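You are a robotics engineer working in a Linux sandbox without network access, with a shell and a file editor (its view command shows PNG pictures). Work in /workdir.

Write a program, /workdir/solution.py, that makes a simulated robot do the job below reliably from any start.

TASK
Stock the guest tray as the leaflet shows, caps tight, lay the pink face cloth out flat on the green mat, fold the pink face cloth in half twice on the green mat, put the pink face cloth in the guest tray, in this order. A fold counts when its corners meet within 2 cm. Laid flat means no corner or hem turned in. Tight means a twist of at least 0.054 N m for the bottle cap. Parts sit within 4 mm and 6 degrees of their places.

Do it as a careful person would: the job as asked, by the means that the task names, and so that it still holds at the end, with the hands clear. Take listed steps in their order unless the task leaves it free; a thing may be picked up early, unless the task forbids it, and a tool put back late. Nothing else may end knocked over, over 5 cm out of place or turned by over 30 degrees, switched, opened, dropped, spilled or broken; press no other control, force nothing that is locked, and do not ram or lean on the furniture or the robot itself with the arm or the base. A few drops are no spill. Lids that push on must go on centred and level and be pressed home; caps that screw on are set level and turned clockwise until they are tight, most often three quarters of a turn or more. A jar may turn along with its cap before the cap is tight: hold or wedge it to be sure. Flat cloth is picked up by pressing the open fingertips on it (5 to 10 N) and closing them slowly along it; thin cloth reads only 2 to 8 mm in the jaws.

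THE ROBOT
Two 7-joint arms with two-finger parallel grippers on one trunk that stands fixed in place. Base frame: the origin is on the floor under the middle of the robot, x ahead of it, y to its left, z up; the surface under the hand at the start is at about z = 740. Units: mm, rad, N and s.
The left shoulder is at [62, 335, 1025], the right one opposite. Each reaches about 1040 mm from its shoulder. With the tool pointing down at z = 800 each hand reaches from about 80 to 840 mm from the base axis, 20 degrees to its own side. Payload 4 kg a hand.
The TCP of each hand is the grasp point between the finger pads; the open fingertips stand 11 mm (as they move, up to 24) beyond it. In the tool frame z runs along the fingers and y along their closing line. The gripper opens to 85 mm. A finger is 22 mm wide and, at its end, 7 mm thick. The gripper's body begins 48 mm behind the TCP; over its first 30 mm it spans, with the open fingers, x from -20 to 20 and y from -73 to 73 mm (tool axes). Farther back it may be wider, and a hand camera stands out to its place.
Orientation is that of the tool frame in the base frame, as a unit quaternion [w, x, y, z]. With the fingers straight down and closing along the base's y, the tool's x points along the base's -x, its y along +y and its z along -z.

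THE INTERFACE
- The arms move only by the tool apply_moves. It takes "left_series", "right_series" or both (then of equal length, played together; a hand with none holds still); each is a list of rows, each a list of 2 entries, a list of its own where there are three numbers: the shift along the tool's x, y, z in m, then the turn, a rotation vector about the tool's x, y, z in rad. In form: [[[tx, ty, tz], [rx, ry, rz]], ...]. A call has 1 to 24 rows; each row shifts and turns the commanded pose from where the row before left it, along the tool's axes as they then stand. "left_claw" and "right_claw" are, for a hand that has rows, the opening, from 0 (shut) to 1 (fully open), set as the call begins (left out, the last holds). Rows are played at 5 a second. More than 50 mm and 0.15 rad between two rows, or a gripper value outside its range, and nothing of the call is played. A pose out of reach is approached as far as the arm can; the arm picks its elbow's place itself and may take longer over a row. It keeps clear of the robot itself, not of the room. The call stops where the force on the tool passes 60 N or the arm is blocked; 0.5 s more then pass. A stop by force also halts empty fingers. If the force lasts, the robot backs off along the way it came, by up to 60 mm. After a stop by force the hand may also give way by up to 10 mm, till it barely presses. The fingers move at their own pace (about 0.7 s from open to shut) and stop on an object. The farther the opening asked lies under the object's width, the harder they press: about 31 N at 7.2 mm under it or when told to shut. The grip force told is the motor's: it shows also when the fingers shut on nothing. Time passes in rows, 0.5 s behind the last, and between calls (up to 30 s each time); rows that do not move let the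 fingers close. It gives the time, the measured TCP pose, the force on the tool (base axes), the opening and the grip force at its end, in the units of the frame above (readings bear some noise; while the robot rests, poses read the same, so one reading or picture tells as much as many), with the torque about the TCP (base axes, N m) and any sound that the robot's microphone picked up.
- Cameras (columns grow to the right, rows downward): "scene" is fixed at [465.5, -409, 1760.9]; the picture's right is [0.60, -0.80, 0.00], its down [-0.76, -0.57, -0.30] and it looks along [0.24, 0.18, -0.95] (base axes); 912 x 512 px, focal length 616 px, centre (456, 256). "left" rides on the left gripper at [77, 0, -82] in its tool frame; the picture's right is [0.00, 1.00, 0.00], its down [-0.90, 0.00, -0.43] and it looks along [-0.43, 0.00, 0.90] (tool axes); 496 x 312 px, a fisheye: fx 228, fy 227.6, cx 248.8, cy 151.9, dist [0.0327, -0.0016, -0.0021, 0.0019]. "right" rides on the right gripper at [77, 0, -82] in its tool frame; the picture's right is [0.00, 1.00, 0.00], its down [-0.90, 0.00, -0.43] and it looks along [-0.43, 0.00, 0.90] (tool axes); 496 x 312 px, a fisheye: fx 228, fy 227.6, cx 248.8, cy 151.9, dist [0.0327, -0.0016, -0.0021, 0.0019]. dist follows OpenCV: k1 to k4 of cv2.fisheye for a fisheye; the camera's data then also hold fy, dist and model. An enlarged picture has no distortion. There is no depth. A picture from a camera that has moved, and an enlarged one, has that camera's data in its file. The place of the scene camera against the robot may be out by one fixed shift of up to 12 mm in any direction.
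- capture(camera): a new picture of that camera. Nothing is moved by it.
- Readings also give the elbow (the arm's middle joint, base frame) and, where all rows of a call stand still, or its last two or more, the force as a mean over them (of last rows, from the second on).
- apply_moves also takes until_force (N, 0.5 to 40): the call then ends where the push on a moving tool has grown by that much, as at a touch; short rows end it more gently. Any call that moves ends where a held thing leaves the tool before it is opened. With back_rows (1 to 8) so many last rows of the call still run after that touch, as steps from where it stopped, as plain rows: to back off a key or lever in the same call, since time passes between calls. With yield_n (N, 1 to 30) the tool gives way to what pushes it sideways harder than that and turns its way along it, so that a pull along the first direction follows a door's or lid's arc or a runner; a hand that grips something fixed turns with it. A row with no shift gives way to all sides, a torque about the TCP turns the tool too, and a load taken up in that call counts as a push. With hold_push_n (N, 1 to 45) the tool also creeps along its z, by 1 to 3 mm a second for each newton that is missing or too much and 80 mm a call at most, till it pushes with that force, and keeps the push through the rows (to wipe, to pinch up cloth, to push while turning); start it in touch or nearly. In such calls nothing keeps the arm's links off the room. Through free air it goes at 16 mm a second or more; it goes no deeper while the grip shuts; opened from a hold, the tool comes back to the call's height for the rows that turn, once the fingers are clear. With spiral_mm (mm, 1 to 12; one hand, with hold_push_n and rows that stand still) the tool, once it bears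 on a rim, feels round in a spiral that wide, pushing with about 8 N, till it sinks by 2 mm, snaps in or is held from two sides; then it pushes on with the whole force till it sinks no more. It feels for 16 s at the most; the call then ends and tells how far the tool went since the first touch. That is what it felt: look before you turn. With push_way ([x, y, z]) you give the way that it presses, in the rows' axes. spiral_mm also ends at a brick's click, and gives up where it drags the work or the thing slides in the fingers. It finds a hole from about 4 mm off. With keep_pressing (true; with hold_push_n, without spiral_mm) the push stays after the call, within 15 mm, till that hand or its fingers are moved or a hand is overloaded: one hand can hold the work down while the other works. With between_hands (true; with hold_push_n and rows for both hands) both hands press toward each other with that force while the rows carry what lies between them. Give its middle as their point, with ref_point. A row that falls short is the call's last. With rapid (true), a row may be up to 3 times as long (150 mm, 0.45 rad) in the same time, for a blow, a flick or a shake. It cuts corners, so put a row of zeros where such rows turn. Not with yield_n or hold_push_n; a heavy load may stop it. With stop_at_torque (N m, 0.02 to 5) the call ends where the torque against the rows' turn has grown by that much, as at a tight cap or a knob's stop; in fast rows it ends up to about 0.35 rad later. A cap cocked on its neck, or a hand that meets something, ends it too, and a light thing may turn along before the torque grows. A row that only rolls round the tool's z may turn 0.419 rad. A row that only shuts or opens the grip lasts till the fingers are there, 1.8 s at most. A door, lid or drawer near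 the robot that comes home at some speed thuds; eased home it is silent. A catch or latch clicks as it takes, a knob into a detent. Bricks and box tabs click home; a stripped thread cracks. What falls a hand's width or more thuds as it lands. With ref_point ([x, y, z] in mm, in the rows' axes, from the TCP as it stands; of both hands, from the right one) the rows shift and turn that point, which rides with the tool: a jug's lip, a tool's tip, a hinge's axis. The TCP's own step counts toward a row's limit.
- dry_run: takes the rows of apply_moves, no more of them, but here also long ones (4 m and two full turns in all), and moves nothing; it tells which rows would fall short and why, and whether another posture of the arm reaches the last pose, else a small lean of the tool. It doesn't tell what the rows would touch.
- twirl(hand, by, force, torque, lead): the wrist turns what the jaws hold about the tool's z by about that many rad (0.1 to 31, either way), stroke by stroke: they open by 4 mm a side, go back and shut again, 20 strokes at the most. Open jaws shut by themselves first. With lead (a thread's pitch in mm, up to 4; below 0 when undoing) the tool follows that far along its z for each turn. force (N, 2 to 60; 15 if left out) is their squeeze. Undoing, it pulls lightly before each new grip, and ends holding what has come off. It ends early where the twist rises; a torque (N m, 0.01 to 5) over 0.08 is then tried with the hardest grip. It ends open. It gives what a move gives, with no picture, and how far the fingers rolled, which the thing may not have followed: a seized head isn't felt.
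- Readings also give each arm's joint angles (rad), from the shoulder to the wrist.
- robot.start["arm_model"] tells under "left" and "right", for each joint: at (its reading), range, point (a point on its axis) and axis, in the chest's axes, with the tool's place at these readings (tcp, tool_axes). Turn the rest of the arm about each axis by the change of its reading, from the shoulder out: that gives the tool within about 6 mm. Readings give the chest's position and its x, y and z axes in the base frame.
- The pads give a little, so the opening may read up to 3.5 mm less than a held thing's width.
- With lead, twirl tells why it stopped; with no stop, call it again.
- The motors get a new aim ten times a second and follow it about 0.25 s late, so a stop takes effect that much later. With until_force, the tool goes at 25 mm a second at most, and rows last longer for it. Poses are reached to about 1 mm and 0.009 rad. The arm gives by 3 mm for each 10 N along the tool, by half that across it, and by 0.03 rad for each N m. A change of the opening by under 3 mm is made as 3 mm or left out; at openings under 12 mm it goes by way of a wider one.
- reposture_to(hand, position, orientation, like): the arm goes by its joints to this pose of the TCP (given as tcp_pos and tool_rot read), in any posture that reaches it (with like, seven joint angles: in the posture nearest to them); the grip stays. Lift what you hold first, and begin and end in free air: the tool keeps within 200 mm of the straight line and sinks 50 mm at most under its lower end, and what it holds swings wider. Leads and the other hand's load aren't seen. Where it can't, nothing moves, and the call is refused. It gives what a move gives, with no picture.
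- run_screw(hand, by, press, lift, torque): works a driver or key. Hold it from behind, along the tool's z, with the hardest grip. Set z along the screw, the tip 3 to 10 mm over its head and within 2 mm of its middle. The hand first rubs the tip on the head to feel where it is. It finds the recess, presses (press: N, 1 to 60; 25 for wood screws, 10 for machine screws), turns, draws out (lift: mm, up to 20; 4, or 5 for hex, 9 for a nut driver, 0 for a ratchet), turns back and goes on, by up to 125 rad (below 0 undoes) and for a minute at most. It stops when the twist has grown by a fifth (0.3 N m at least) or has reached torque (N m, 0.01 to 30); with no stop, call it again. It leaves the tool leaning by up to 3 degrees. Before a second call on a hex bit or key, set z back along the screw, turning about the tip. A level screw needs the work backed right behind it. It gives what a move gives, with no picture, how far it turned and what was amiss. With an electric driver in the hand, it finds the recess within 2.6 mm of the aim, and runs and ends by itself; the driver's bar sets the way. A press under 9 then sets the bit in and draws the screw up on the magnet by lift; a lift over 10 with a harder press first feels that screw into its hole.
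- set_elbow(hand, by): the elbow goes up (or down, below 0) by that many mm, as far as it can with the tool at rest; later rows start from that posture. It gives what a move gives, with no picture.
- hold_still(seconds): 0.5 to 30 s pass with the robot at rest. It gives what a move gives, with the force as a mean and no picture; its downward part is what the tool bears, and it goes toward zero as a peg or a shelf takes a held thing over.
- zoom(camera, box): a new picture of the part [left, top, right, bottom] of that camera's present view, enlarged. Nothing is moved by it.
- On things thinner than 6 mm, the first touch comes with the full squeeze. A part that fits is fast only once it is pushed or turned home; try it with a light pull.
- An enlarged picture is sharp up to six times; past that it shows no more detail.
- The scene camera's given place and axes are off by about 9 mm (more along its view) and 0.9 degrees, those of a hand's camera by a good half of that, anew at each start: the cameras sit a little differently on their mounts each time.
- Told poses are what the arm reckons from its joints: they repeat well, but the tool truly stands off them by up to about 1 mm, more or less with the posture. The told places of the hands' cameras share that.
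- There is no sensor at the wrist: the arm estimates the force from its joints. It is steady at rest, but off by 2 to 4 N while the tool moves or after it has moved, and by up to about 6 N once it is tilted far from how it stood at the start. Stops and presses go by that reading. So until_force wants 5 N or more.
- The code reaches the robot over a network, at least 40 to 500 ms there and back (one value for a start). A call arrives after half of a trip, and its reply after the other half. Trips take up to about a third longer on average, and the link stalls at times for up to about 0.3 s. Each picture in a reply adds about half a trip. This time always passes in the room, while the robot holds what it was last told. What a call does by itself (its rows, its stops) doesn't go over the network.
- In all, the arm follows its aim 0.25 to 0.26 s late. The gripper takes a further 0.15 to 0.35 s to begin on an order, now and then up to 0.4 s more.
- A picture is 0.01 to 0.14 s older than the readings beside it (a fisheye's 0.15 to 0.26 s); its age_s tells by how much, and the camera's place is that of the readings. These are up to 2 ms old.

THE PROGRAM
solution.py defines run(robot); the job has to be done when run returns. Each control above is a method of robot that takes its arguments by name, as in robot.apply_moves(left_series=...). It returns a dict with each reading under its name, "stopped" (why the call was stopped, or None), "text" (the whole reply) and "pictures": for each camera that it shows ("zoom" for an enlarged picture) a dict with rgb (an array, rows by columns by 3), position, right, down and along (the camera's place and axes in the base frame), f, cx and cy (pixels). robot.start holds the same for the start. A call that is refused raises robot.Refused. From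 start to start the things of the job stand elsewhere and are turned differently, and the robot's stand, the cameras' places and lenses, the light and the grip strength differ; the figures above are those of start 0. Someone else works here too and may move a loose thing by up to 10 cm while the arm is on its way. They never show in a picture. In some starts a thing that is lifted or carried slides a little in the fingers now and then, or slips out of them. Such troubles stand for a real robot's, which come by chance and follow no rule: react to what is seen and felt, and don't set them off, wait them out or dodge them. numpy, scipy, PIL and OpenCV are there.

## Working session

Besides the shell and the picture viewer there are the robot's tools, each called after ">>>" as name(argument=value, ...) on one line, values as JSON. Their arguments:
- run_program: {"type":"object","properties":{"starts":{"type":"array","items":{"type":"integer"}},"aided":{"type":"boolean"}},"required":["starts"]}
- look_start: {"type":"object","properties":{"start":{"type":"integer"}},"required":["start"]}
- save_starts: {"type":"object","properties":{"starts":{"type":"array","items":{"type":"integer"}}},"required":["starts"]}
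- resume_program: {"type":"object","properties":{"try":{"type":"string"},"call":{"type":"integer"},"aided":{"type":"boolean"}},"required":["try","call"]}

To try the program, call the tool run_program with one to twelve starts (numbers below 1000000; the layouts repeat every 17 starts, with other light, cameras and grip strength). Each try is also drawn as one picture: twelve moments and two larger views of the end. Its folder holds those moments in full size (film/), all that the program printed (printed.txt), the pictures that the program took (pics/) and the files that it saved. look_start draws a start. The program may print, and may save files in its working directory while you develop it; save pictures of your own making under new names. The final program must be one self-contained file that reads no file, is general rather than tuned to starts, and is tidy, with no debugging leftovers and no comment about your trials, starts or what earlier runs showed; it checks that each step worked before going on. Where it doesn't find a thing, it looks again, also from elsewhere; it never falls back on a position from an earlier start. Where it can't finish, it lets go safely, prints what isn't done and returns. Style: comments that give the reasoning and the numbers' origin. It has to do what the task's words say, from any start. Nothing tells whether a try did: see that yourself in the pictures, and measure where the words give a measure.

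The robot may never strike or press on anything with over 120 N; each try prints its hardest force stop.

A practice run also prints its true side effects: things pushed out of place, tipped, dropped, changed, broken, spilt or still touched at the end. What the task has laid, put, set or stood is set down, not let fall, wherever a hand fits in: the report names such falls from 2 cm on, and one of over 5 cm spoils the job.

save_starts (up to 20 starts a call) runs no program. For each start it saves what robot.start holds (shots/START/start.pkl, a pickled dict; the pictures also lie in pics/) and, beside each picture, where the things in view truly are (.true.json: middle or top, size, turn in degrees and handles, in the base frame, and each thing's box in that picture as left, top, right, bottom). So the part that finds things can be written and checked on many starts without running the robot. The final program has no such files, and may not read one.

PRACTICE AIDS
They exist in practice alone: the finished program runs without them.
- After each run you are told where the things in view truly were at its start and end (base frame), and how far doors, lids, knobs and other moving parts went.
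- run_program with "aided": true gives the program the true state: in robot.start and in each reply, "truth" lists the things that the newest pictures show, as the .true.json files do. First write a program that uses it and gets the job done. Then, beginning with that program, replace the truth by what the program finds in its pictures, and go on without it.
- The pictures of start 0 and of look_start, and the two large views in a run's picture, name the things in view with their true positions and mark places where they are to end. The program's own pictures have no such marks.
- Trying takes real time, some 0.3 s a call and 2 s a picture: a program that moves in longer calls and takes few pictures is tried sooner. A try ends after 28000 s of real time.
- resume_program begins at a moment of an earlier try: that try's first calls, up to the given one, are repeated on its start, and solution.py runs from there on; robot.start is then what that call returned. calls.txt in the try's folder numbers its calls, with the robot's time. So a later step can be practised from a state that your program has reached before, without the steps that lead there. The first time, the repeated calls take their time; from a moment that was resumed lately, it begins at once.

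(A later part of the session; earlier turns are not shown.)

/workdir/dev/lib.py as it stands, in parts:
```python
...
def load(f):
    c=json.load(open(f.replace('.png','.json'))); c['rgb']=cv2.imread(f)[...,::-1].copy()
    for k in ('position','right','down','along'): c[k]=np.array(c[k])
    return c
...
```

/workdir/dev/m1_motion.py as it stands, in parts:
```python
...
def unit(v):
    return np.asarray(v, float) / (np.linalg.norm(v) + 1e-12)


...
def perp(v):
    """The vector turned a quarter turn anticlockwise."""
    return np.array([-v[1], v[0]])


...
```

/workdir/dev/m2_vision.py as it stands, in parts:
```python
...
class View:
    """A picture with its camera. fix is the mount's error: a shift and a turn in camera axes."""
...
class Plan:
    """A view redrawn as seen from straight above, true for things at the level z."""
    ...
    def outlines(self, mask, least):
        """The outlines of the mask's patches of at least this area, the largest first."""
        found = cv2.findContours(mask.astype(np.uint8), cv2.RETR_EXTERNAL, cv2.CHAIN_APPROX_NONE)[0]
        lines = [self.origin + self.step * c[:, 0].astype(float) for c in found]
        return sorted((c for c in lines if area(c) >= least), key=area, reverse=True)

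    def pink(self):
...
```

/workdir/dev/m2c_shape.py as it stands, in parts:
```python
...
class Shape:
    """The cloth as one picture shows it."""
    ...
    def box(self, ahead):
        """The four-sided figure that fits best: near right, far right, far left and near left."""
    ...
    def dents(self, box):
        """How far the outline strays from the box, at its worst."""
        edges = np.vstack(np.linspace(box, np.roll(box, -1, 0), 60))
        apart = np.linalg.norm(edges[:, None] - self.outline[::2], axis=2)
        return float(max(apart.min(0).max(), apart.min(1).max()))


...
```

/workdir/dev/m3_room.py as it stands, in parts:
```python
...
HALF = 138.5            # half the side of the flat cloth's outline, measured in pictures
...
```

View /tmp/a.png

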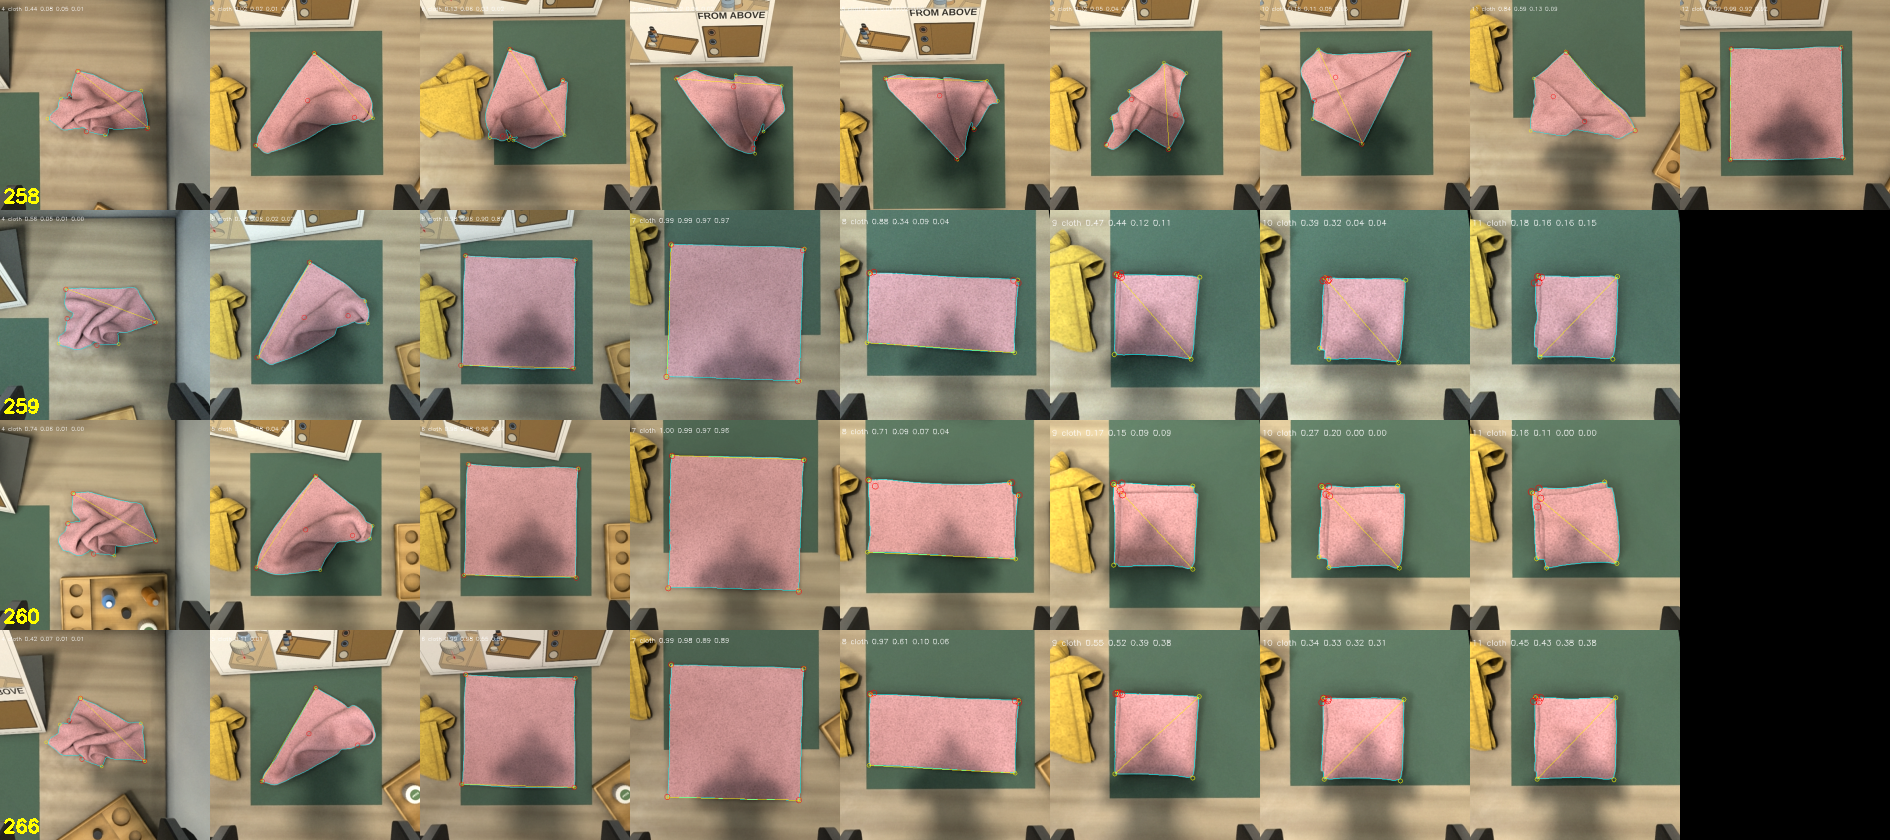

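```bash
cd /workdir; sed -n 1,54p dev/m2c_shape.py; grep -E "^C " runs/053_start260/log.txt | sed -n 4,5p | cut -c1-200; for s in 260 259; do T=$(grep "MARK stage0" runs/053_start$s/log.txt | awk '{print $3}'); echo == $s; awk -F'[/\\]]' -v T=$T '$2>T+3 && $2<T+37' runs/053_start$s/trace.txt | cut -c1-112 | sed -e 's/\.0\b//g' -e 's/, /,/g' | grep -E "apply r" | cut -d' ' -f1,4-10; done; grep -B2 -A1 "out of reach" runs/053_start260/trace.txt | cut -c1-260 | head -4
```

```text
# ---------------------------------------------------------------- the cloth in pictures

def fit_line(points, toward):
    """A point on the line through the points, and its direction, which runs about this way."""
    middle = points.mean(0)
    along = np.linalg.svd(points - middle, full_matrices=False)[2][0]
    return middle, along * np.sign(along @ toward)


def crossing(first, second):
    (p, u), (q, v) = first, second
    return p + u * ((q - p) @ perp(v)) / (u @ perp(v) + 1e-9)


class Corner:
    """A sharp point of the outline, and how likely it is one of the cloth's own corners."""

    def __init__(self, outline, at):
        self.at = at
        sides = [outline[(at + sign * np.arange(5, 50)) % len(outline)] for sign in (1, -1)]
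        lines = [fit_line(side[:25], side[24] - side[0]) for side in sides]
        bend = max(np.std(side @ perp(fit_line(side, side[-1] - side[0])[1])) for side in sides)
        self.angle = (heading(lines[1][1]) - heading(lines[0][1])) % 360
        self.inward = heading(lines[0][1]) + self.angle / 2
        blunt = dist(crossing(*lines), outline[at])
        self.xy = crossing(*lines) if blunt < 6 else outline[at]
        # An own corner is square and sharp, between straight hems; where folds meet it is round.
        flaws = ((self.angle - 92) / 30, max(blunt - 2.5, 0) / 1.8, max(bend - 0.5, 0) / 1.2)
        self.merit = max(float(np.exp(-np.sum(np.square(flaws)))), 0.02)

    def spot(self, inside):
        """Where to pinch: this far inside both hems."""
        return self.xy + way(self.inward) * inside * min(1 / np.sin(np.radians(self.angle / 2)), 2.0)


class Shape:
    """The cloth as one picture shows it."""

    def __init__(self, plan, outline):
        self.plan, self.outline, self.area = plan, evened(outline), area(outline)
        moments = cv2.moments(outline.astype(np.float32))
        self.middle = np.array([moments['m10'], moments['m01']]) / moments['m00']

    def corners(self):
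        ring, angle = self.outline, 0
        for k in (10, 20):
            on, back = np.roll(ring, -k, 0) - ring, np.roll(ring, k, 0) - ring
            angle = angle + np.degrees(np.arctan2(*back.T[::-1]) - np.arctan2(*on.T[::-1])) % 360 / 2
        sharp = (angle == ndimage.minimum_filter1d(angle, 31, mode='wrap')) & (angle < 135)
        return [Corner(ring, at) for at in np.flatnonzero(sharp)]

    def hems(self):
C 160.50 [388.0, -12.0, 743.0] [[269.0, -285.0, 0.0], [-7.0, -274.0, 1.0], [278.0, -8.0, 3.0]] spread 391.90
C 198.60 [669.0, -22.0, 743.0] [[-17.0, -275.0, 0.0], [7.0, -261.0, 6.0], [12.0, 13.0, 6.0]] spread 289.46
== 260
[399/164.3] [398.9,-259.1,787.9,88.5,5.9,12] F [0.9,-0.8,0.4] Tz -0.04 w 38
[405/168.4] [399.2,-258.9,787.9,88.5,6,11.9] F [0.3,-0.1,0.3] Tz -0.03 w 38
[411/171.3] [398.8,-259,743.9,88.5,6,11.9] F [1.3,0.2,0.8] Tz 0.03 w 38.4
[415/172.5] [399.1,-259,743,88.5,5.8,11.6] F [-0.3,-2.7,7.7] Tz 0.06 w 38.4
[420/174] [400.8,-258.5,743.5,88.6,6,11.9] F [-3.3,0,6.9] Tz -0.16 w 29.3
[424/174.9] [407.6,-258.9,744,88.5,6.2,11.9] F [-1,-1.6,6.5] Tz -0.14 w 18.6
[430/176.4] [412.6,-259,744.2,88.5,6.7,11.8] F [1,-0.3,6.9] Tz -0.02 w 13.3
[467/182.2] [413.1,-258.9,744.3,88.5,6.7,11.7] F [1,0.3,6.2] Tz 0.02 w 6.5
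[477/183.8] [419.3,-258.7,765.4,88.5,6.3,11.9] F [0.3,-0.2,-0.5] Tz -0.28 w 4.6
[503/187.2] [632.6,-260.5,756.7,88.6,6.7,11.7] F [0.7,1.8,1.4] Tz -0.03 w 4.6
[514/189.3] [631.4,-261.4,755.9,88.6,6.7,11.7] F [0.4,0,0] Tz -0.13 w 30.4
[519/190.9] [631.8,-261.2,816.9,88.5,6.9,11.7] F [-0.1,0.3,0.5] Tz -0.13 w 30.4
== 259
[397/151.4] [381.5,-209.7,787.6,88,6.3,11.7] F [1.2,-2,0.5] Tz 0.12 w 38.4
[403/155.6] [381.4,-209.7,788,88,6.3,11.7] F [0.9,-2.2,0.4] Tz 0.11 w 38.4
[409/158.5] [381,-209.8,743.5,88,6.3,11.7] F [1.5,-1.2,1.7] Tz 0.2 w 38.4
[414/159.9] [381.3,-210.1,743.2,88,6.3,11.7] F [1,-0.7,6.2] Tz 0.19 w 38.9
[420/161.4] [384.4,-209.7,743.7,88,6.1,11.5] F [-0.7,-1.2,8.1] Tz 0.17 w 30.4
[426/162.9] [389.3,-209.5,743.8,88,6.5,11.5] F [-0.4,-1.6,7] Tz 0.16 w 20.4
[432/164.4] [393.4,-209.9,744,88,6.7,11.9] F [-0.1,-0.9,7.5] Tz 0.19 w 14.5
[461/170.2] [395.2,-209.9,744.8,88,7,11.7] F [2,0,6.5] Tz 0.28 w 6.3
[471/171.8] [401.5,-209.9,767.6,88,6.7,11.7] F [0.7,0.4,0.4] Tz 0.07 w 4.8
[488/175.2] [615.8,-211.1,754.9,88,6.6,11.7] F [0.6,0.9,1.5] Tz 0.24 w 4.8
[493/176.8] [615.8,-211.2,754.8,88,6.6,11.7] F [0.7,0.1,1.2] Tz 0.24 w 29.6
[499/178.4] [615.6,-211.5,814.9,87.9,6.6,11.7] F [0.6,0.7,-0.5] Tz 0.03 w 29.6
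[59/36.1] apply r [619.6, -139.8, 1077.9, 18.7, 34.0, 11.5] F [0.4, -0.1, -0.8] Tz 0.0 w 85.1 0.1 E [161, -332, 1433]  
[60/36.9] apply r [620.2, -139.9, 1078.3, 18.8, 34.2, 11.7] F [0.1, -0.3, 0.0] Tz -0.09 w 85.1 0.2 E [160, -333, 1433]  
[63/38.0] set_e r [620.2, -139.8, 1078.2, 18.8, 34.2, 11.7] F [0.1, -0.3, 0.0] Tz -0.09 w 85.1 0.1 E [160, -333, 1433] {'by': 150} ['right hand out of reach, approached as far as the arm can: row 1']
[66/40.4] apply r [552.8, -373.5, 919.5, -4.9, 0.0, 0.2] F [-0.5, -0.7, 0.0] Tz 0.01 w 85.1 0.0 E [269, -380, 1387]  
```

```bash
cd /workdir; cat > /tmp/ds.py <<'E'
import glob,pickle,sys,numpy as np
src=''.join(open('/workdir/dev/'+f).read() for f in ('m1_motion.py','m2_vision.py','m2b_find.py','m2c_shape.py'))
exec(src); HALF=138.5
out=[]
for f in sorted(glob.glob('/workdir/runs/0[345]*/k*.pkl')):
    pic,place,ax,origin,shp,z,c=pickle.load(open(f,'rb'))
    if not c.any(): continue
    v=View(pic,np.zeros(6)); v.place,v.axes=place,ax
    half=(shp[0]-1)/2; plan=Plan(v,origin+half,half,z)
    o=plan.outlines(plan.pink(),2500)
    if o: out.append((f,z,o[0],c,place))
pickle.dump(out,open('/tmp/ds.pkl','wb')); print(len(out))
E
python3 /tmp/ds.py; cat > /tmp/f1.py <<'E'
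import glob,pickle,sys,numpy as np
src=''.join(open('/workdir/dev/'+f).read() for f in ('m1_motion.py','m2_vision.py','m2b_find.py','m2c_shape.py'))
exec(src); HALF=138.5
for f,z,o,c,place in pickle.load(open('/tmp/ds.pkl','rb')):
    if z!=748: continue
    s=Shape(None,o); box=s.box(0)
    if not 0.85<s.area/(2*HALF*HALF)<1.25: continue
    across=unit(box[3]-box[0]); ahead=perp(-across)
    u=(s.outline-box[0])@ahead; v=(s.outline-box[0])@across
    dR=u[v<v.min()+40].max()-HALF; dL=u[v>v.max()-40].max()-HALF
    far=u>u.max()-45; near=(u>10)&(u<35)
    w=np.ptp(v[far])-2*HALF; l=v[far].max()-v[near].max(); r=v[far].min()-v[near].min()
    L=c[np.argsort(c[:,1])[2:]]; R=c[np.argsort(c[:,1])[:2]]
    L=L[np.argsort(L[:,2])]; R=R[np.argsort(R[:,2])]; F=np.column_stack([ahead,across])
    a=(L[1,:2]-L[0,:2])@F; b=(R[1,:2]-R[0,:2])@F
    print(f[14:26],'L',a.round().astype(int),'R',b.round().astype(int),'dL %.1f dR %.1f w %.1f l %.1f r %.1f dent %.1f'%(dL,dR,w,l,r,s.dents(box)),'| max %.0f'%max(np.hypot(*a),np.hypot(*b)))
E
python3 /tmp/f1.py
```

```text
373
032_start104 L [4 2] R [16  4] dL -0.9 dR -0.2 w 1.9 l -0.6 r -1.3 dent 3.4 | max 17
032_start104 L [0 2] R [-1  4] dL -2.8 dR -1.5 w 4.0 l 3.4 r 1.4 dent 3.6 | max 4
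032_start104 L [6 4] R [3 2] dL -0.3 dR -0.3 w 5.2 l 1.4 r 2.4 dent 5.1 | max 7
032_start210 L [ 5 -1] R [1 3] dL 3.5 dR 2.3 w 1.6 l -4.5 r 0.2 dent 3.2 | max 5
032_start216 L [-1  0] R [0 3] dL -2.1 dR -0.4 w 1.2 l -1.2 r 2.3 dent 2.6 | max 3
039_start227 L [ 0 10] R [6 2] dL 1.4 dR 3.2 w 5.4 l 0.7 r 2.3 dent 2.5 | max 10
039_start228 L [0 5] R [16  5] dL 2.4 dR 1.9 w -0.4 l -3.6 r 1.9 dent 4.2 | max 17
039_start229 L [4 6] R [4 1] dL 2.9 dR 3.5 w 7.5 l -0.2 r 3.5 dent 4.3 | max 7
039_start230 L [-3 10] R [4 4] dL 0.4 dR 3.5 w 6.9 l 3.1 r 3.2 dent 3.0 | max 10
040_start231 L [-2  6] R [1 7] dL -5.0 dR -4.0 w 6.4 l 6.7 r -2.4 dent 5.9 | max 7
040_start232 L [-4  7] R [ 1 10] dL -6.0 dR -5.7 w 5.7 l 3.3 r -3.1 dent 7.5 | max 10
040_start233 L [-9 10] R [3 9] dL -2.1 dR -2.5 w 11.4 l 7.1 r -2.5 dent 9.9 | max 14
040_start234 L [-5  9] R [6 8] dL -4.7 dR -1.8 w 6.1 l 7.4 r -3.2 dent 6.5 | max 10
041_start219 L [-8  8] R [ 2 10] dL -4.2 dR -0.5 w 8.2 l 7.1 r -1.2 dent 5.9 | max 11
041_start235 L [-7  6] R [-6  7] dL 1.2 dR -0.6 w 4.3 l -0.5 r 2.3 dent 3.3 | max 9
041_start236 L [-16   8] R [-4 11] dL -0.4 dR -1.4 w 9.2 l 4.1 r -0.9 dent 13.3 | max 17
041_start237 L [-3  9] R [-2  8] dL -2.2 dR 1.3 w 5.6 l 2.4 r 2.2 dent 3.1 | max 9
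044_start238 L [-3  4] R [-5  2] dL -2.2 dR -1.5 w -0.0 l -0.7 r 1.4 dent 3.5 | max 5
044_start239 L [3 4] R [-1  2] dL 2.7 dR -0.4 w 1.0 l -1.0 r 1.0 dent 3.4 | max 5
044_start240 L [ 6 -1] R [ 1 -1] dL 0.1 dR 0.8 w 5.6 l -0.7 r 1.7 dent 2.7 | max 6
046_start241 L [-2  9] R [1 8] dL -1.2 dR 1.0 w 3.3 l 2.5 r 2.4 dent 3.1 | max 9
046_start242 L [-4  3] R [-4  3] dL -0.5 dR -0.1 w 7.5 l -0.8 r -1.0 dent 4.5 | max 5
046_start242 L [1 5] R [2 3] dL 0.1 dR 2.5 w 2.6 l 1.6 r 6.2 dent 3.9 | max 5
046_start242 L [2 3] R [3 1] dL 2.5 dR 2.6 w 6.6 l 2.5 r 2.1 dent 2.7 | max 4
046_start243 L [-4  3] R [-2  1] dL -2.7 dR -2.9 w 1.1 l -1.7 r 0.6 dent 3.8 | max 5
046_start244 L [-4  8] R [0 9] dL -1.9 dR 2.0 w 7.5 l 5.7 r 2.5 dent 3.0 | max 9
047_start245 L [-11  13] R [14 21] dL 0.8 dR 3.9 w 12.0 l 4.1 r -2.9 dent 10.2 | max 25
047_start246 L [-13  11] R [ 1 14] dL -2.2 dR -1.3 w 12.0 l 6.3 r 0.4 dent 10.5 | max 17
047_start247 L [13 -2] R [-2  6] dL 1.6 dR -0.8 w -0.9 l -0.5 r 4.3 dent 4.2 | max 13
047_start248 L [-9 15] R [10 15] dL -0.5 dR 3.3 w 14.8 l 8.2 r -1.8 dent 7.6 | max 18
048_start249 L [-1  9] R [9 7] dL -1.2 dR 1.0 w 9.1 l 4.5 r 2.4 dent 4.2 | max 11
048_start250 L [-4  9] R [4 6] dL 0.1 dR 2.7 w 8.0 l 3.9 r 3.4 dent 2.7 | max 10
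048_start251 L [-5  9] R [ 0 12] dL -0.5 dR -1.1 w 5.5 l 3.3 r 2.2 dent 3.6 | max 12
048_start252 L [-6 13] R [ 3 12] dL 1.2 dR 4.9 w 10.1 l 4.3 r 3.2 dent 4.0 | max 14
049_start253 L [-6 10] R [ 6 12] dL -3.7 dR 2.2 w 10.4 l 4.9 r -0.0 dent 6.6 | max 14
049_start254 L [-1 12] R [13 10] dL -1.4 dR 2.5 w 7.8 l 4.4 r -0.1 dent 6.1 | max 16
049_start255 L [-1  3] R [2 7] dL -3.7 dR 0.0 w -0.1 l -0.0 r 2.4 dent 3.2 | max 7
049_start257 L [-3  7] R [6 5] dL -2.0 dR 3.4 w 8.6 l 4.2 r 2.2 dent 3.1 | max 8
053_start259 L [-3  8] R [4 9] dL -2.7 dR 2.4 w 8.2 l 4.4 r 1.3 dent 4.4 | max 10
053_start260 L [11 14] R [23 15] dL 0.6 dR 6.9 w 9.1 l 6.2 r 0.6 dent 11.4 | max 28
053_start266 L [-2  7] R [3 7] dL -3.0 dR 0.7 w 7.4 l 4.6 r 0.9 dent 3.3 | max 8
```

```bash
cd /workdir; ls; ls dev; wc -l dev/m*.py; cat dev/x.sh dev/v.sh
```

```text
dev
dev_bak1
dev_bak2
dev_bak3
pics
runs
shots
solution.py
start0
base0.py
cm.sh
e1.py
e_fold.py
e_stock1.py
e_stow.py
e_stow2.py
last.sh
lib.py
m1_motion.py
m2_vision.py
m2b_find.py
m2c_shape.py
m3_room.py
m4_stock.py
m5_cloth.py
m6_run.py
m9_dev.py
mont.py
ortho.py
sl.sh
sn.sh
st.py
states.py
v.sh
x.sh
x_cloth.py
xl.sh
zm.sh
   286 dev/m1_motion.py
   180 dev/m2_vision.py
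   227 dev/m2b_find.py
    91 dev/m2c_shape.py
   345 dev/m3_room.py
   409 dev/m4_stock.py
   408 dev/m5_cloth.py
    32 dev/m6_run.py
    99 dev/m9_dev.py
    15 dev/mont.py
  2092 total
cd /workdir/dev; cat m1_motion.py m2_vision.py m2b_find.py m2c_shape.py m3_room.py m4_stock.py m5_cloth.py m6_run.py m9_dev.py states.py e1.py > ../solution.py; python3 -c "exec(open(\"../solution.py\").read())" && echo built
#!/bin/bash
cd /workdir/dev; (echo "VAR=$2"; cat $1) > e1.py; bash x.sh
```

```bash
cd /workdir; cat dev/m5_cloth.py
```

```text
# ---------------------------------------------------------------- the cloth

FULL = (2 * HALF) ** 2
# Flat, folded once and folded twice: depth and width, by how much a side may be longer, and how
# far the outline may stray from four straight sides. A layer that is off by 20 lengthens a side
# by 10 to 20 or notches a corner by 11; a corner that is turned in leaves a dent of 10 or more.
STAGES = (((2 * HALF, 2 * HALF), 10, 7), ((HALF, 2 * HALF), 16, 13), ((HALF, HALF), 19, 14))
# For taking an edge of so many layers: the opening, their thickness under a fingertip, and the
# least that the jaws read when they hold them all.
EDGE = {1: (38.0, 4.0, 2.0), 2: (42.0, 8.0, 5.0), 4: (54.0, 14.0, 9.0)}


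class Folder(Stocker):
    """Lays the cloth out, folds it and puts it in the tray."""

    def ahead(self):
        return heading(self.room.mat[0][0])

    def on_bed(self, forward, left):
        return self.room.bed + spin(self.ahead()) @ (forward, left)

    def see(self, xy, half=260.0, height=480.0, z=TABLE + 4):
        """The cloth's shape from straight above it; where it is not in view, it is sought."""
        self.park('left')
        spots = [self.room.bed, self.on_bed(80, -300), self.on_bed(-200, -150), self.on_bed(-100, 200)]
        for _ in range(8):
            view = self.look_down(xy, half, height, yaw=self.ahead())
            plan = Plan(view, xy, half, z)
            found = plan.outlines(plan.pink(), 2500)
            if found:
                shape = Shape(plan, found[0])
                if dist(shape.middle, xy) < 0.25 * half:
                    self.room.heap = shape.outline
                    show(self, shape)  #DEV
                    return shape
                xy = shape.middle
            elif spots:
                xy, half, height = spots.pop(0), 300.0, 480.0
        raise Trouble('the pink cloth is not to be seen')

    def is_neat(self, shape, stage, ahead):
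        size, longer, dent = STAGES[stage]
        if not 0.85 < shape.area / np.prod(size) < 1.25:
            return False
        box = shape.box(ahead)
        over = side_lengths(box) - np.tile(size, 2)
        log(' neat?', stage, over, shape.dents(box))  #DEV
        return over.min() > -14 - 5 * stage and over.max() < longer and shape.dents(box) < dent

    def is_at(self, shape, stage):
        """Tells whether the cloth lies neatly on the mat at this stage."""
        points = shape.outline
        if stage == 0 and 'flat' in self.done:      # drawn nearer, the half that is to be lifted may overhang
            points = points[(points - shape.middle) @ way(self.ahead()) > 10]
        beyond = max((points @ normal).max() - offset for normal, offset in self.room.mat)
        log(' beyond', beyond)  #DEV
        return beyond < (10 if stage else 3) and self.is_neat(shape, stage, self.ahead())

    def has_moved(self, shape, xy):
        """Tells whether the cloth under the right hand lies elsewhere than in the earlier picture."""
        self.arms.stay(['right'])
        plan = Plan(self.eyes.capture('right'), xy, 90.0, shape.plan.z, 2.0)
        before = cv2.fillPoly(np.zeros(plan.grey.shape, np.uint8), [plan.index(shape.outline).astype(np.int32)], 1) > 0
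        # A band of 14 round the outline is left out: the cloth's sides show in this slanted view.
        wrong = (plan.pink() & ~ndimage.binary_dilation(before, iterations=7)
                 | plan.green() & ndimage.binary_erosion(before, iterations=7))
        log(' moved?', wrong.sum() * 4, (plan.pink() & before).sum() * 4, (plan.green() & ~before).sum() * 4)  #DEV
        return wrong.sum() * plan.step ** 2 > 500

    def press_on(self, poses):
        """Lowers the open fingertips till they bear, and presses with the 7 N that cloth asks."""
        self.arms.glide({h: shifted(p, z=1) for h, p in poses.items()}, 25, until_force=12)
        self.arms.stay(poses, 3, hold_push_n=7)

    def shut(self, hands, opening, least):
        """Shuts the fingers. Tells whether each hand holds this thickness; if not, they let go again."""
        arms = self.arms
        arms.stay(hands, 2, opening=0, hold_push_n=7)
        log(' pinch', [(h[0], arms.width(h), np.round(arms.aim[h][2:]).tolist()) for h in hands])  #DEV
        if all(arms.width(hand) > least for hand in hands):
            return True
        self.let_go(hands, opening)
        return False

    def pinch(self, poses, opening, hover=45.0):
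        for hand in sorted(poses, reverse=True):
            self.travel(hand, shifted(poses[hand], z=hover), opening)
        self.press_on(poses)
        return self.shut(poses, opening, 0.8)

    def let_go(self, hands, opening=30.0, away=(0.0, 0.0)):
        """Opens and lifts the hands. If their move was cut short, they first set the cloth down."""
        arms = self.arms
        high = [h for h in hands if arms.aim[h][2] > TABLE + 45 and arms.width(h) > 0.8]
        if high:
            arms.glide({h: pose(arms.aim[h], TABLE + 30, arms.aim[h][3], arms.aim[h][4:]) for h in high}, 25, until_force=8)
        arms.stay(hands, 3, opening=opening)
        arms.glide({h: leaned(h, shifted(arms.aim[h], away, 60)) for h in hands}, 100)

    def follow(self, wishes, speed=120.0):
        """Moves the hands that hold the cloth through wished poses, as nearly as there is room.

        Tells whether they got to the end. A joint at its stop is mostly freed by raising the elbow.
        """
        arms, steps = self.arms, [self.stance(wish, 10.0) for wish in wishes]
        if max(lack for _, lack in steps) > 6: log('  lacks', [round(l) for _, l in steps])  #DEV
        paths = {h: np.array([arms.aim[h]] + [poses[h] for poses, _ in steps]) for h in wishes[0]}
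        for _ in range(3):
            cut = arms.glide({h: path[1:] for h, path in paths.items()}, speed)
            if cut != 'out of reach':
                break
            for hand in paths:
                arms.call('set_elbow', hand=hand, by=150)
            gaps = sum(np.linalg.norm(np.linspace(path[:-1, :3], path[1:, :3], 20) - arms.aim[h][:3], axis=2)
                       for h, path in paths.items())
            paths = {h: path[gaps.min(0).argmin():] for h, path in paths.items()}
        return not cut

    # ---- laying it out

    def hold_for(self, first, second, inside):
        """The best way to pinch both ends of a hem: (cost, poses, the way to lay it, ...), or None.

        A pinch leaves the hem as a stub outside the fingers, and the cloth only falls flat if that
        stub leads as it is laid. So the hem is turned to the far side, or else to the near one.
        """
        normal, offset = self.room.mat[1]
        if max(corner.spot(inside) @ normal for corner in (first, second)) > offset + 5:
            return None     # other laundry lies left of the mat and would be caught too
        options = []
        for lay, ends in ((0, {'right': (first, -45), 'left': (second, 45)}),
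                          (180, {'left': (first, -45), 'right': (second, 45)})):
            across = heading(ends['left'][0].xy - ends['right'][0].xy)
            turn = wrap(across - self.ahead() - 90)
            if abs(turn) > 105:
                continue
            for flips in ((0, 0), (0, 1), (1, 0), (1, 1)):      # cameras inward or outward
                wishes = {}
                for hand, flip, side in zip(HANDS, flips, (-1, 1)):
                    corner, off = ends[hand]
                    yaw = self.ahead() + 90 * side + turn
                    yaw += np.clip(wrap(corner.inward + off - yaw), -50, 50)
                    wishes[hand] = pose(corner.spot(inside), TABLE + 4, yaw - 180 * side * flip, 12 * way(yaw))
                poses, lack = self.stance(wishes, 40.0, swivel=25.0)
                swivel = sum(abs(poses[h][3] - wishes[h][3]) for h in HANDS)
                if lack < 5 and swivel < 60:
                    cost = lay / 4 + abs(turn) / 4 + swivel + 15 * sum(flips)
                    options.append((cost, poses, lay, flips, {h: poses[h][3] - wishes[h][3] for h in HANDS}))
                    if swivel < 15:
                        break
        return min(options, key=lambda option: option[0], default=None)

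    def spread(self, poses, lay, flips, swivels):
        """Lifts the cloth by two corners, draws its hem straight and lays it out on the mat."""
        arms = self.arms
        if not self.pinch(poses, 40.0):
            return

        def pair(middle, z, turn, span, forward):
            across = self.ahead() + 90 + turn
            return {hand: pose(middle - side * span / 2 * way(across), z,
                               across - 90 + side * (90 - 180 * flip) + swivels[hand],
                               side * 15 * way(across) + forward * way(self.ahead() + lay))
                    for hand, flip, side in zip(HANDS, flips, (-1, 1))}

        def along(forward):     # a lay toward the robot starts short of the leaflet
            return self.room.bed + (forward + (65 if lay else 0)) * way(self.ahead() + lay)

        left, right = (arms.aim[hand][:2] for hand in HANDS)
        middle, span = (left + right) / 2, dist(left, right) - 4
        turn = wrap(heading(left - right) - self.ahead() - 90)
        arms.glide({h: leaned(h, shifted(arms.aim[h], z=30)) for h in HANDS}, 80)
        # The cloth hangs 250 below the tips, and has to turn clear of the counter.
        self.follow([pair(middle + (along(-200) - middle) * share, TABLE + z, turn * (1 - turned), span, 0)
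                     for share, z, turned in ((0.1, 100, 0), (0.4, 220, 0.15), (0.7, 300, 0.4), (0.9, 310, 0.7), (1, 310, 1))])
        # A hem comes taut at about 250; what gives further is a diagonal, too wide for the mat.
        out = way(self.ahead() + 90) * max(266 - span, 2) / 2
        arms.glide({'left': shifted(arms.aim['left'], out), 'right': shifted(arms.aim['right'], -out)}, 25, until_force=5)
        span = dist(arms.measured('left')[:2], arms.measured('right')[:2]) - 8
        log(' taut', span + 8, arms.width('left'), arms.width('right'))  #DEV
        self.follow([pair(along(-245), TABLE + 275, 0, span, 10)], 60)
        arms.stay(HANDS, 4)
        # The lower hem meets the mat at a shallow slope, so that it trails and is not tucked under.
        # It is then dragged out, and the tips end 23 short of the hem that they hold.
        self.follow([pair(along(forward), TABLE + z, 0, span, lean) for forward, z, lean in
                     ((-232, 257, 10), (-135, 232, 10), (-45, 150, 10), (72, 38, 20), (114, 12, 20))])
        self.let_go(HANDS)

    def tow(self, spot, line, high=False):
        """Pinches the cloth's top layer and draws it across the mat. Tells whether there was room to try."""
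        options = [self.stance({'right': pose(spot, TABLE + 4, yaw)}, 46.0, swivel=60.0)
                   for yaw in self.yaws('right', spot, line)]
        poses, lack = min(options, key=lambda option: option[1])
        if lack > 6:
            return False
        log('tow', spot, high)  #DEV
        if self.pinch(poses, 46.0, 70.0):
            start = self.arms.aim['right']
            # Hung by one point, the cloth is up to 390 long; it is then free of the tray and falls open.
            path = ([(start, 45), (start, 380), (self.on_bed(60, -90), 380), (self.on_bed(60, -90), 200)] if high
                    else [(start, 45), (self.on_bed(110, -130), 70)])
            path += [(self.on_bed(40, 0), 60), (self.on_bed(-50, 85), 40), (self.on_bed(-70, 100), 15)]
            self.follow([{'right': pose(xy, TABLE + z, start[3])} for xy, z in path])
            self.let_go(['right'])
        return True

    def rearrange(self, shape, tries):
        """Tows the cloth by a likely corner, by another one after each try that did not help."""
        hems, (normal, offset) = shape.hems(), self.room.mat[1]
        corners = sorted(hems[0][1:], key=lambda corner: -corner.xy[1]) if hems else []
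        corners += sorted((c for c in shape.corners() if all(c.at != other.at for other in corners)),
                          key=lambda corner: -corner.merit)
        holds = [(c.spot(20.0), c.inward + 90) for c in corners if c.xy @ normal < offset + 15]
        holds = holds[tries:] + [(shape.middle, 90.0)] + holds[:tries]
        high = tries > 1 or self.room.tray.outside(shape.outline).min() < -5
        if not any(self.tow(spot, line, high) for spot, line in holds):
            raise Trouble('the cloth is out of reach')

    def lay_flat(self, doubled):
        """Returns the flat cloth's shape. doubled tells that it may lie in two layers."""
        xy, tows = self.room.bed if self.room.heap is None else self.room.heap.mean(0), 0
        for count in range(14):
            shape = self.see(xy)
            if self.is_at(shape, 0):
                return shape
            # A pinch over the edge takes every layer; with both fingertips on the cloth, only the top one.
            doubled = doubled and shape.area < 0.68 * FULL
            # A heap beside the mat is first towed onto it, which also frees its hems.
            hems = shape.hems()[:5] if dist(shape.middle, self.room.bed) < 170 else []
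            holds = [(merit * np.exp(-hold[0] / 80), hold) for merit, first, second in hems if merit > 0.03
                     for hold in [self.hold_for(first, second, 32.0 if doubled else 15.5)] if hold]
            log('holds', doubled, shape.area / FULL, [(round(m, 2), round(h[0]), h[2], h[3]) for m, h in holds])  #DEV
            merit, hold = max(holds, key=lambda hold: hold[0], default=(0.0, None))
            # Doubtful hems may lead round in a circle, so every fifth round breaks it with a tow.
            if hold and (merit > 0.4 or count % 5 < 4):
                self.spread(*hold[1:])
                xy, tows, doubled = self.room.bed, 0, not doubled
            else:
                self.rearrange(shape, tows)
                xy, tows, doubled = self.room.bed, tows + 1, False
        raise Trouble('the cloth does not come to lie flat')

    # ---- folding

    def take_edge(self, shape, spots, inward, layers):
        """Takes all layers at an edge of the cloth, leaving them in register. Tells whether that worked.

        spots gives each hand its point on the edge and its yaw. One fingertip goes on the mat 4
        outside the edge, the other on top. Both would drag the cloth in closing, so the hand moves
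        inward by half of each step: the top finger then stays, and the outer one does the gathering.
        """
        arms = self.arms
        opening, thick, least = EDGE[layers]
        tilt = np.degrees(np.arcsin(thick / opening))
        apart = 12 * (len(spots) - 1)   # two hands lean apart, for their cameras face each other
        wishes = {hand: pose(spot + inward * (opening / 2 - 4), TABLE + thick / 2, yaw, apart * way(yaw) + tilt * inward)
                  for hand, (spot, yaw) in spots.items()}
        poses, lack = self.stance(wishes, opening, swivel=6.0)
        log('edge', layers, lack)  #DEV
        for hand in sorted(poses, reverse=True):
            self.travel(hand, shifted(poses[hand], z=45), opening)
        if self.has_moved(shape, poses['right'][:2]):
            return False
        self.press_on(poses)
        for width in np.arange(opening - 8, 13, -8):
            arms.play({h: [shifted(arms.aim[h], 4 * inward)] * 2 for h in poses}, width, hold_push_n=7)
        return self.shut(poses, opening, least)

    def draw_nearer(self, shape, by):
        """Slides the flat cloth toward the robot under the fingertips. Returns where it should be."""
        arms, box = self.arms, shape.box(self.ahead())
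        across = unit(box[3] - box[0])
        inward = perp(-across)
        wishes = {hand: pose(near + 20 * side * across + 35 * inward, TABLE + 4, heading(side * across), 12 * side * across)
                  for hand, near, side in (('left', box[3], -1), ('right', box[0], 1))}
        poses, lack = self.stance(wishes, 38.0, swivel=6.0)
        for hand in sorted(poses, reverse=True):
            self.travel(hand, shifted(poses[hand], z=45), 38.0)
        if self.has_moved(shape, poses['right'][:2]):
            return shape.middle
        self.press_on(poses)
        step = -by * way(self.ahead())
        arms.glide({h: shifted(arms.aim[h], step) for h in HANDS}, 60, hold_push_n=7)
        arms.glide({h: shifted(arms.aim[h], z=60) for h in HANDS}, 100)
        return shape.middle + step

    def fold_first(self, shape):
        """Takes the near hem by both corners over to the far one. Returns where the cloth should be."""
        arms, box = self.arms, shape.box(self.ahead())
        ends = {'left': (box[3], box[2], -1), 'right': (box[0], box[1], 1)}
        across = unit(box[3] - box[0])
        inward = perp(-across)
        if not self.take_edge(shape, {hand: (near + 16 * side * across, heading(side * across))
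                                      for hand, (near, _, side) in ends.items()}, inward, 1):
            return shape.middle
        first = {hand: arms.aim[hand].copy() for hand in HANDS}
        arms.glide({h: shifted(p, 8 * inward, 25) for h, p in first.items()}, 60)
        # The gathered hem falls out 26 ahead of the tips; they part by 4 to keep it taut. It is laid 8 to
        # the left: in the second fold this layer lies inside, and comes out 18 longer than the outer one.
        travel = {hand: far - near - (28 + 3 * side + (first[hand][:2] - near) @ inward) * inward + (7 - 2 * side) * across
                  for hand, (near, far, side) in ends.items()}
        self.follow([{h: pose(p[:2] + share * travel[h], TABLE + z, p[3], p[4:]) for h, p in first.items()}
                     for share, z in ((0.18, 70), (0.5, 100), (0.81, 65), (0.96, 28), (1, 16))])
        self.let_go(HANDS)
        return shape.middle + HALF / 2 * inward

    def fold_second(self, shape):
        """Takes the right end by its middle over to the left one. Returns where the cloth should be."""
        arms, box = self.arms, shape.box(self.ahead())
        edge, goal = (0.47 * box[0] + 0.53 * box[1]), (0.47 * box[3] + 0.53 * box[2])
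        inward = perp(unit(box[1] - box[0]))
        if not self.take_edge(shape, {'right': (edge, heading(inward) - 90)}, inward, 2):
            return shape.middle
        first = arms.aim['right'].copy()
        travel = goal - edge - (43 + (first[:2] - edge) @ inward) * inward
        turn = wrap(heading(box[2] - box[3]) - heading(box[1] - box[0]))
        tilt = first[4:] @ inward
        self.follow([{'right': pose(first[:2] + share * travel, TABLE + z, first[3] + share * turn,
                                    first[4:] - share * (25 + tilt) * inward)}
                     for share, z in ((0.03, 30), (0.18, 80), (0.48, 105), (0.8, 78), (0.96, 50), (1, 35))])
        log(' tips', arms.aim['right'], arms.width('right'))  #DEV
        self.let_go(['right'], 34.0, 20 * inward)
        return shape.middle + HALF / 2 * inward

    def stow(self, shape):
        """Takes the folded cloth by its far hems and lays it in the tray.

        Held there, the corners cannot flap, and what the grip shifts the layers is at right
        angles to what the second fold did, so the two do not add up.
        """
        arms, tray, box = self.arms, self.room.tray, shape.box(self.ahead())
        along = unit(box[2] - box[1])
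        inward = perp(along)
        if not self.take_edge(shape, {'right': ((box[1] + box[2]) / 2 + 10 * along, heading(along))}, inward, 4):
            return
        first = arms.aim['right'].copy()
        aside, options = (first[:2] - shape.middle) @ along, []
        for yaw in self.yaws('right', tray.middle, tray.yaw, 90.0):
            # The cloth hangs 120 below the tips. Laid down, its middle is 29 behind them; it is put 6
            # short of the tray's, as the outer finger needs room. The hand ends leaning as it took hold.
            lead, side = way(yaw - 90), way(yaw)
            wishes = [{'right': pose(tray.at(INSIDE) + aside * side + forward * lead, FLOOR + z, yaw,
                                     (first[4:] @ along) * side - tilt * lead)}
                      for forward, z, tilt in ((-75, 190, 0), (-75, 145, 5), (-42, 85, 12), (5, 30, 15), (23, 12, 15))]
            last = shifted(wishes[-1]['right'], 18 * lead)
            poses, lack = self.stance({'right': last}, 50.0)
            cost = 10 * (lack + self.stance(wishes[1], 15.0)[1]) + 4 * dist(poses['right'][4:], last[4:])
            # Led away from the wells, the cloth would hang close to the bottles.
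            options.append((cost + abs(yaw - first[3]) / 30 + 20 * (lead @ way(tray.yaw) > 0.5), lead, wishes))
        _, lead, wishes = min(options, key=lambda option: option[0])
        log('stow', [round(o[0]) for o in options], wrap(heading(lead) - tray.yaw))  #DEV
        self.follow([{'right': pose(first[:2] + forward * inward, TABLE + z, first[3], first[4:] * share)}
                     for forward, z, share in ((10, 45, 1), (70, 155, 1), (70, 195, 0.7))] + wishes[:1])
        arms.stay(['right'], 3)
        if self.follow(wishes[1:], 100):
            log(' held', arms.width('right'))  #DEV
            # The grip is undone as it was made: the top finger pins the layers while the hems unroll.
            arms.stay(['right'], 2, hold_push_n=4)
            for width in np.linspace(arms.width('right'), 50.0, 4)[1:]:
                step = (width - arms.width('right')) / 2 * lead
                arms.play({'right': [shifted(arms.aim['right'], step)] * 2}, width, hold_push_n=4)
        self.let_go(['right'], 50.0, 6 * lead)
        self.lead = heading(lead) + 90  #DEV

    def is_stowed(self, shape):
        tray = self.room.tray
        over = (np.abs(tray.local(shape.outline) - INSIDE) - INSIDE_HALF).max()
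        log(' stowed?', over, tray.local(shape.middle) - INSIDE)  #DEV
        return over < 4 and self.is_neat(shape, 2, tray.yaw)

    def do_cloth(self):
        """Lays the cloth flat, folds it twice and stows it, going back as far as each look asks."""
        stage, doubled = None, False
        for _ in range(16):
            if stage is None:
                self.done = {'stock'}
                self.overview()
                self.make_room(self.fits_folding)
                self.unwind()
                mark(self, 'flat')  #DEV
                shape, stage, doubled = self.lay_flat(doubled), 0, True
                self.done.add('flat')
            mark(self, f'stage{stage}', shape)  #DEV
            rel(self, stage, shape)  #DEV
            too_far = (shape.middle - self.room.hems) @ way(self.ahead()) + HALF
            if stage == 0 and too_far > 15:
                shape = self.see(self.draw_nearer(shape, too_far), 220.0, 440.0)
            elif stage == 0:
                shape = self.see(self.fold_first(shape), 200.0, 400.0, TABLE + 8)
            elif stage == 1:
                shape = self.see(self.fold_second(shape), 180.0, 360.0, TABLE + 12)
            else:
                self.done.add('fold')
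                self.overview()
                self.restore_tray()
                mark(self, 'stow', shape)  #DEV
                self.stow(shape)
                self.overview()
                shape = self.see(self.room.tray.at(INSIDE), 180.0, 360.0, FLOOR + 12)
                rel(self, 3, shape)  #DEV
                if self.is_stowed(shape):
                    self.done.add('stow')
                    return
            stage = next((s for s in (stage + 1, stage) if s < 3 and self.is_at(shape, s)), None)
            if stage is None: rel(self, -1, shape)  #DEV
        raise Trouble('the cloth does not stay neat')
```

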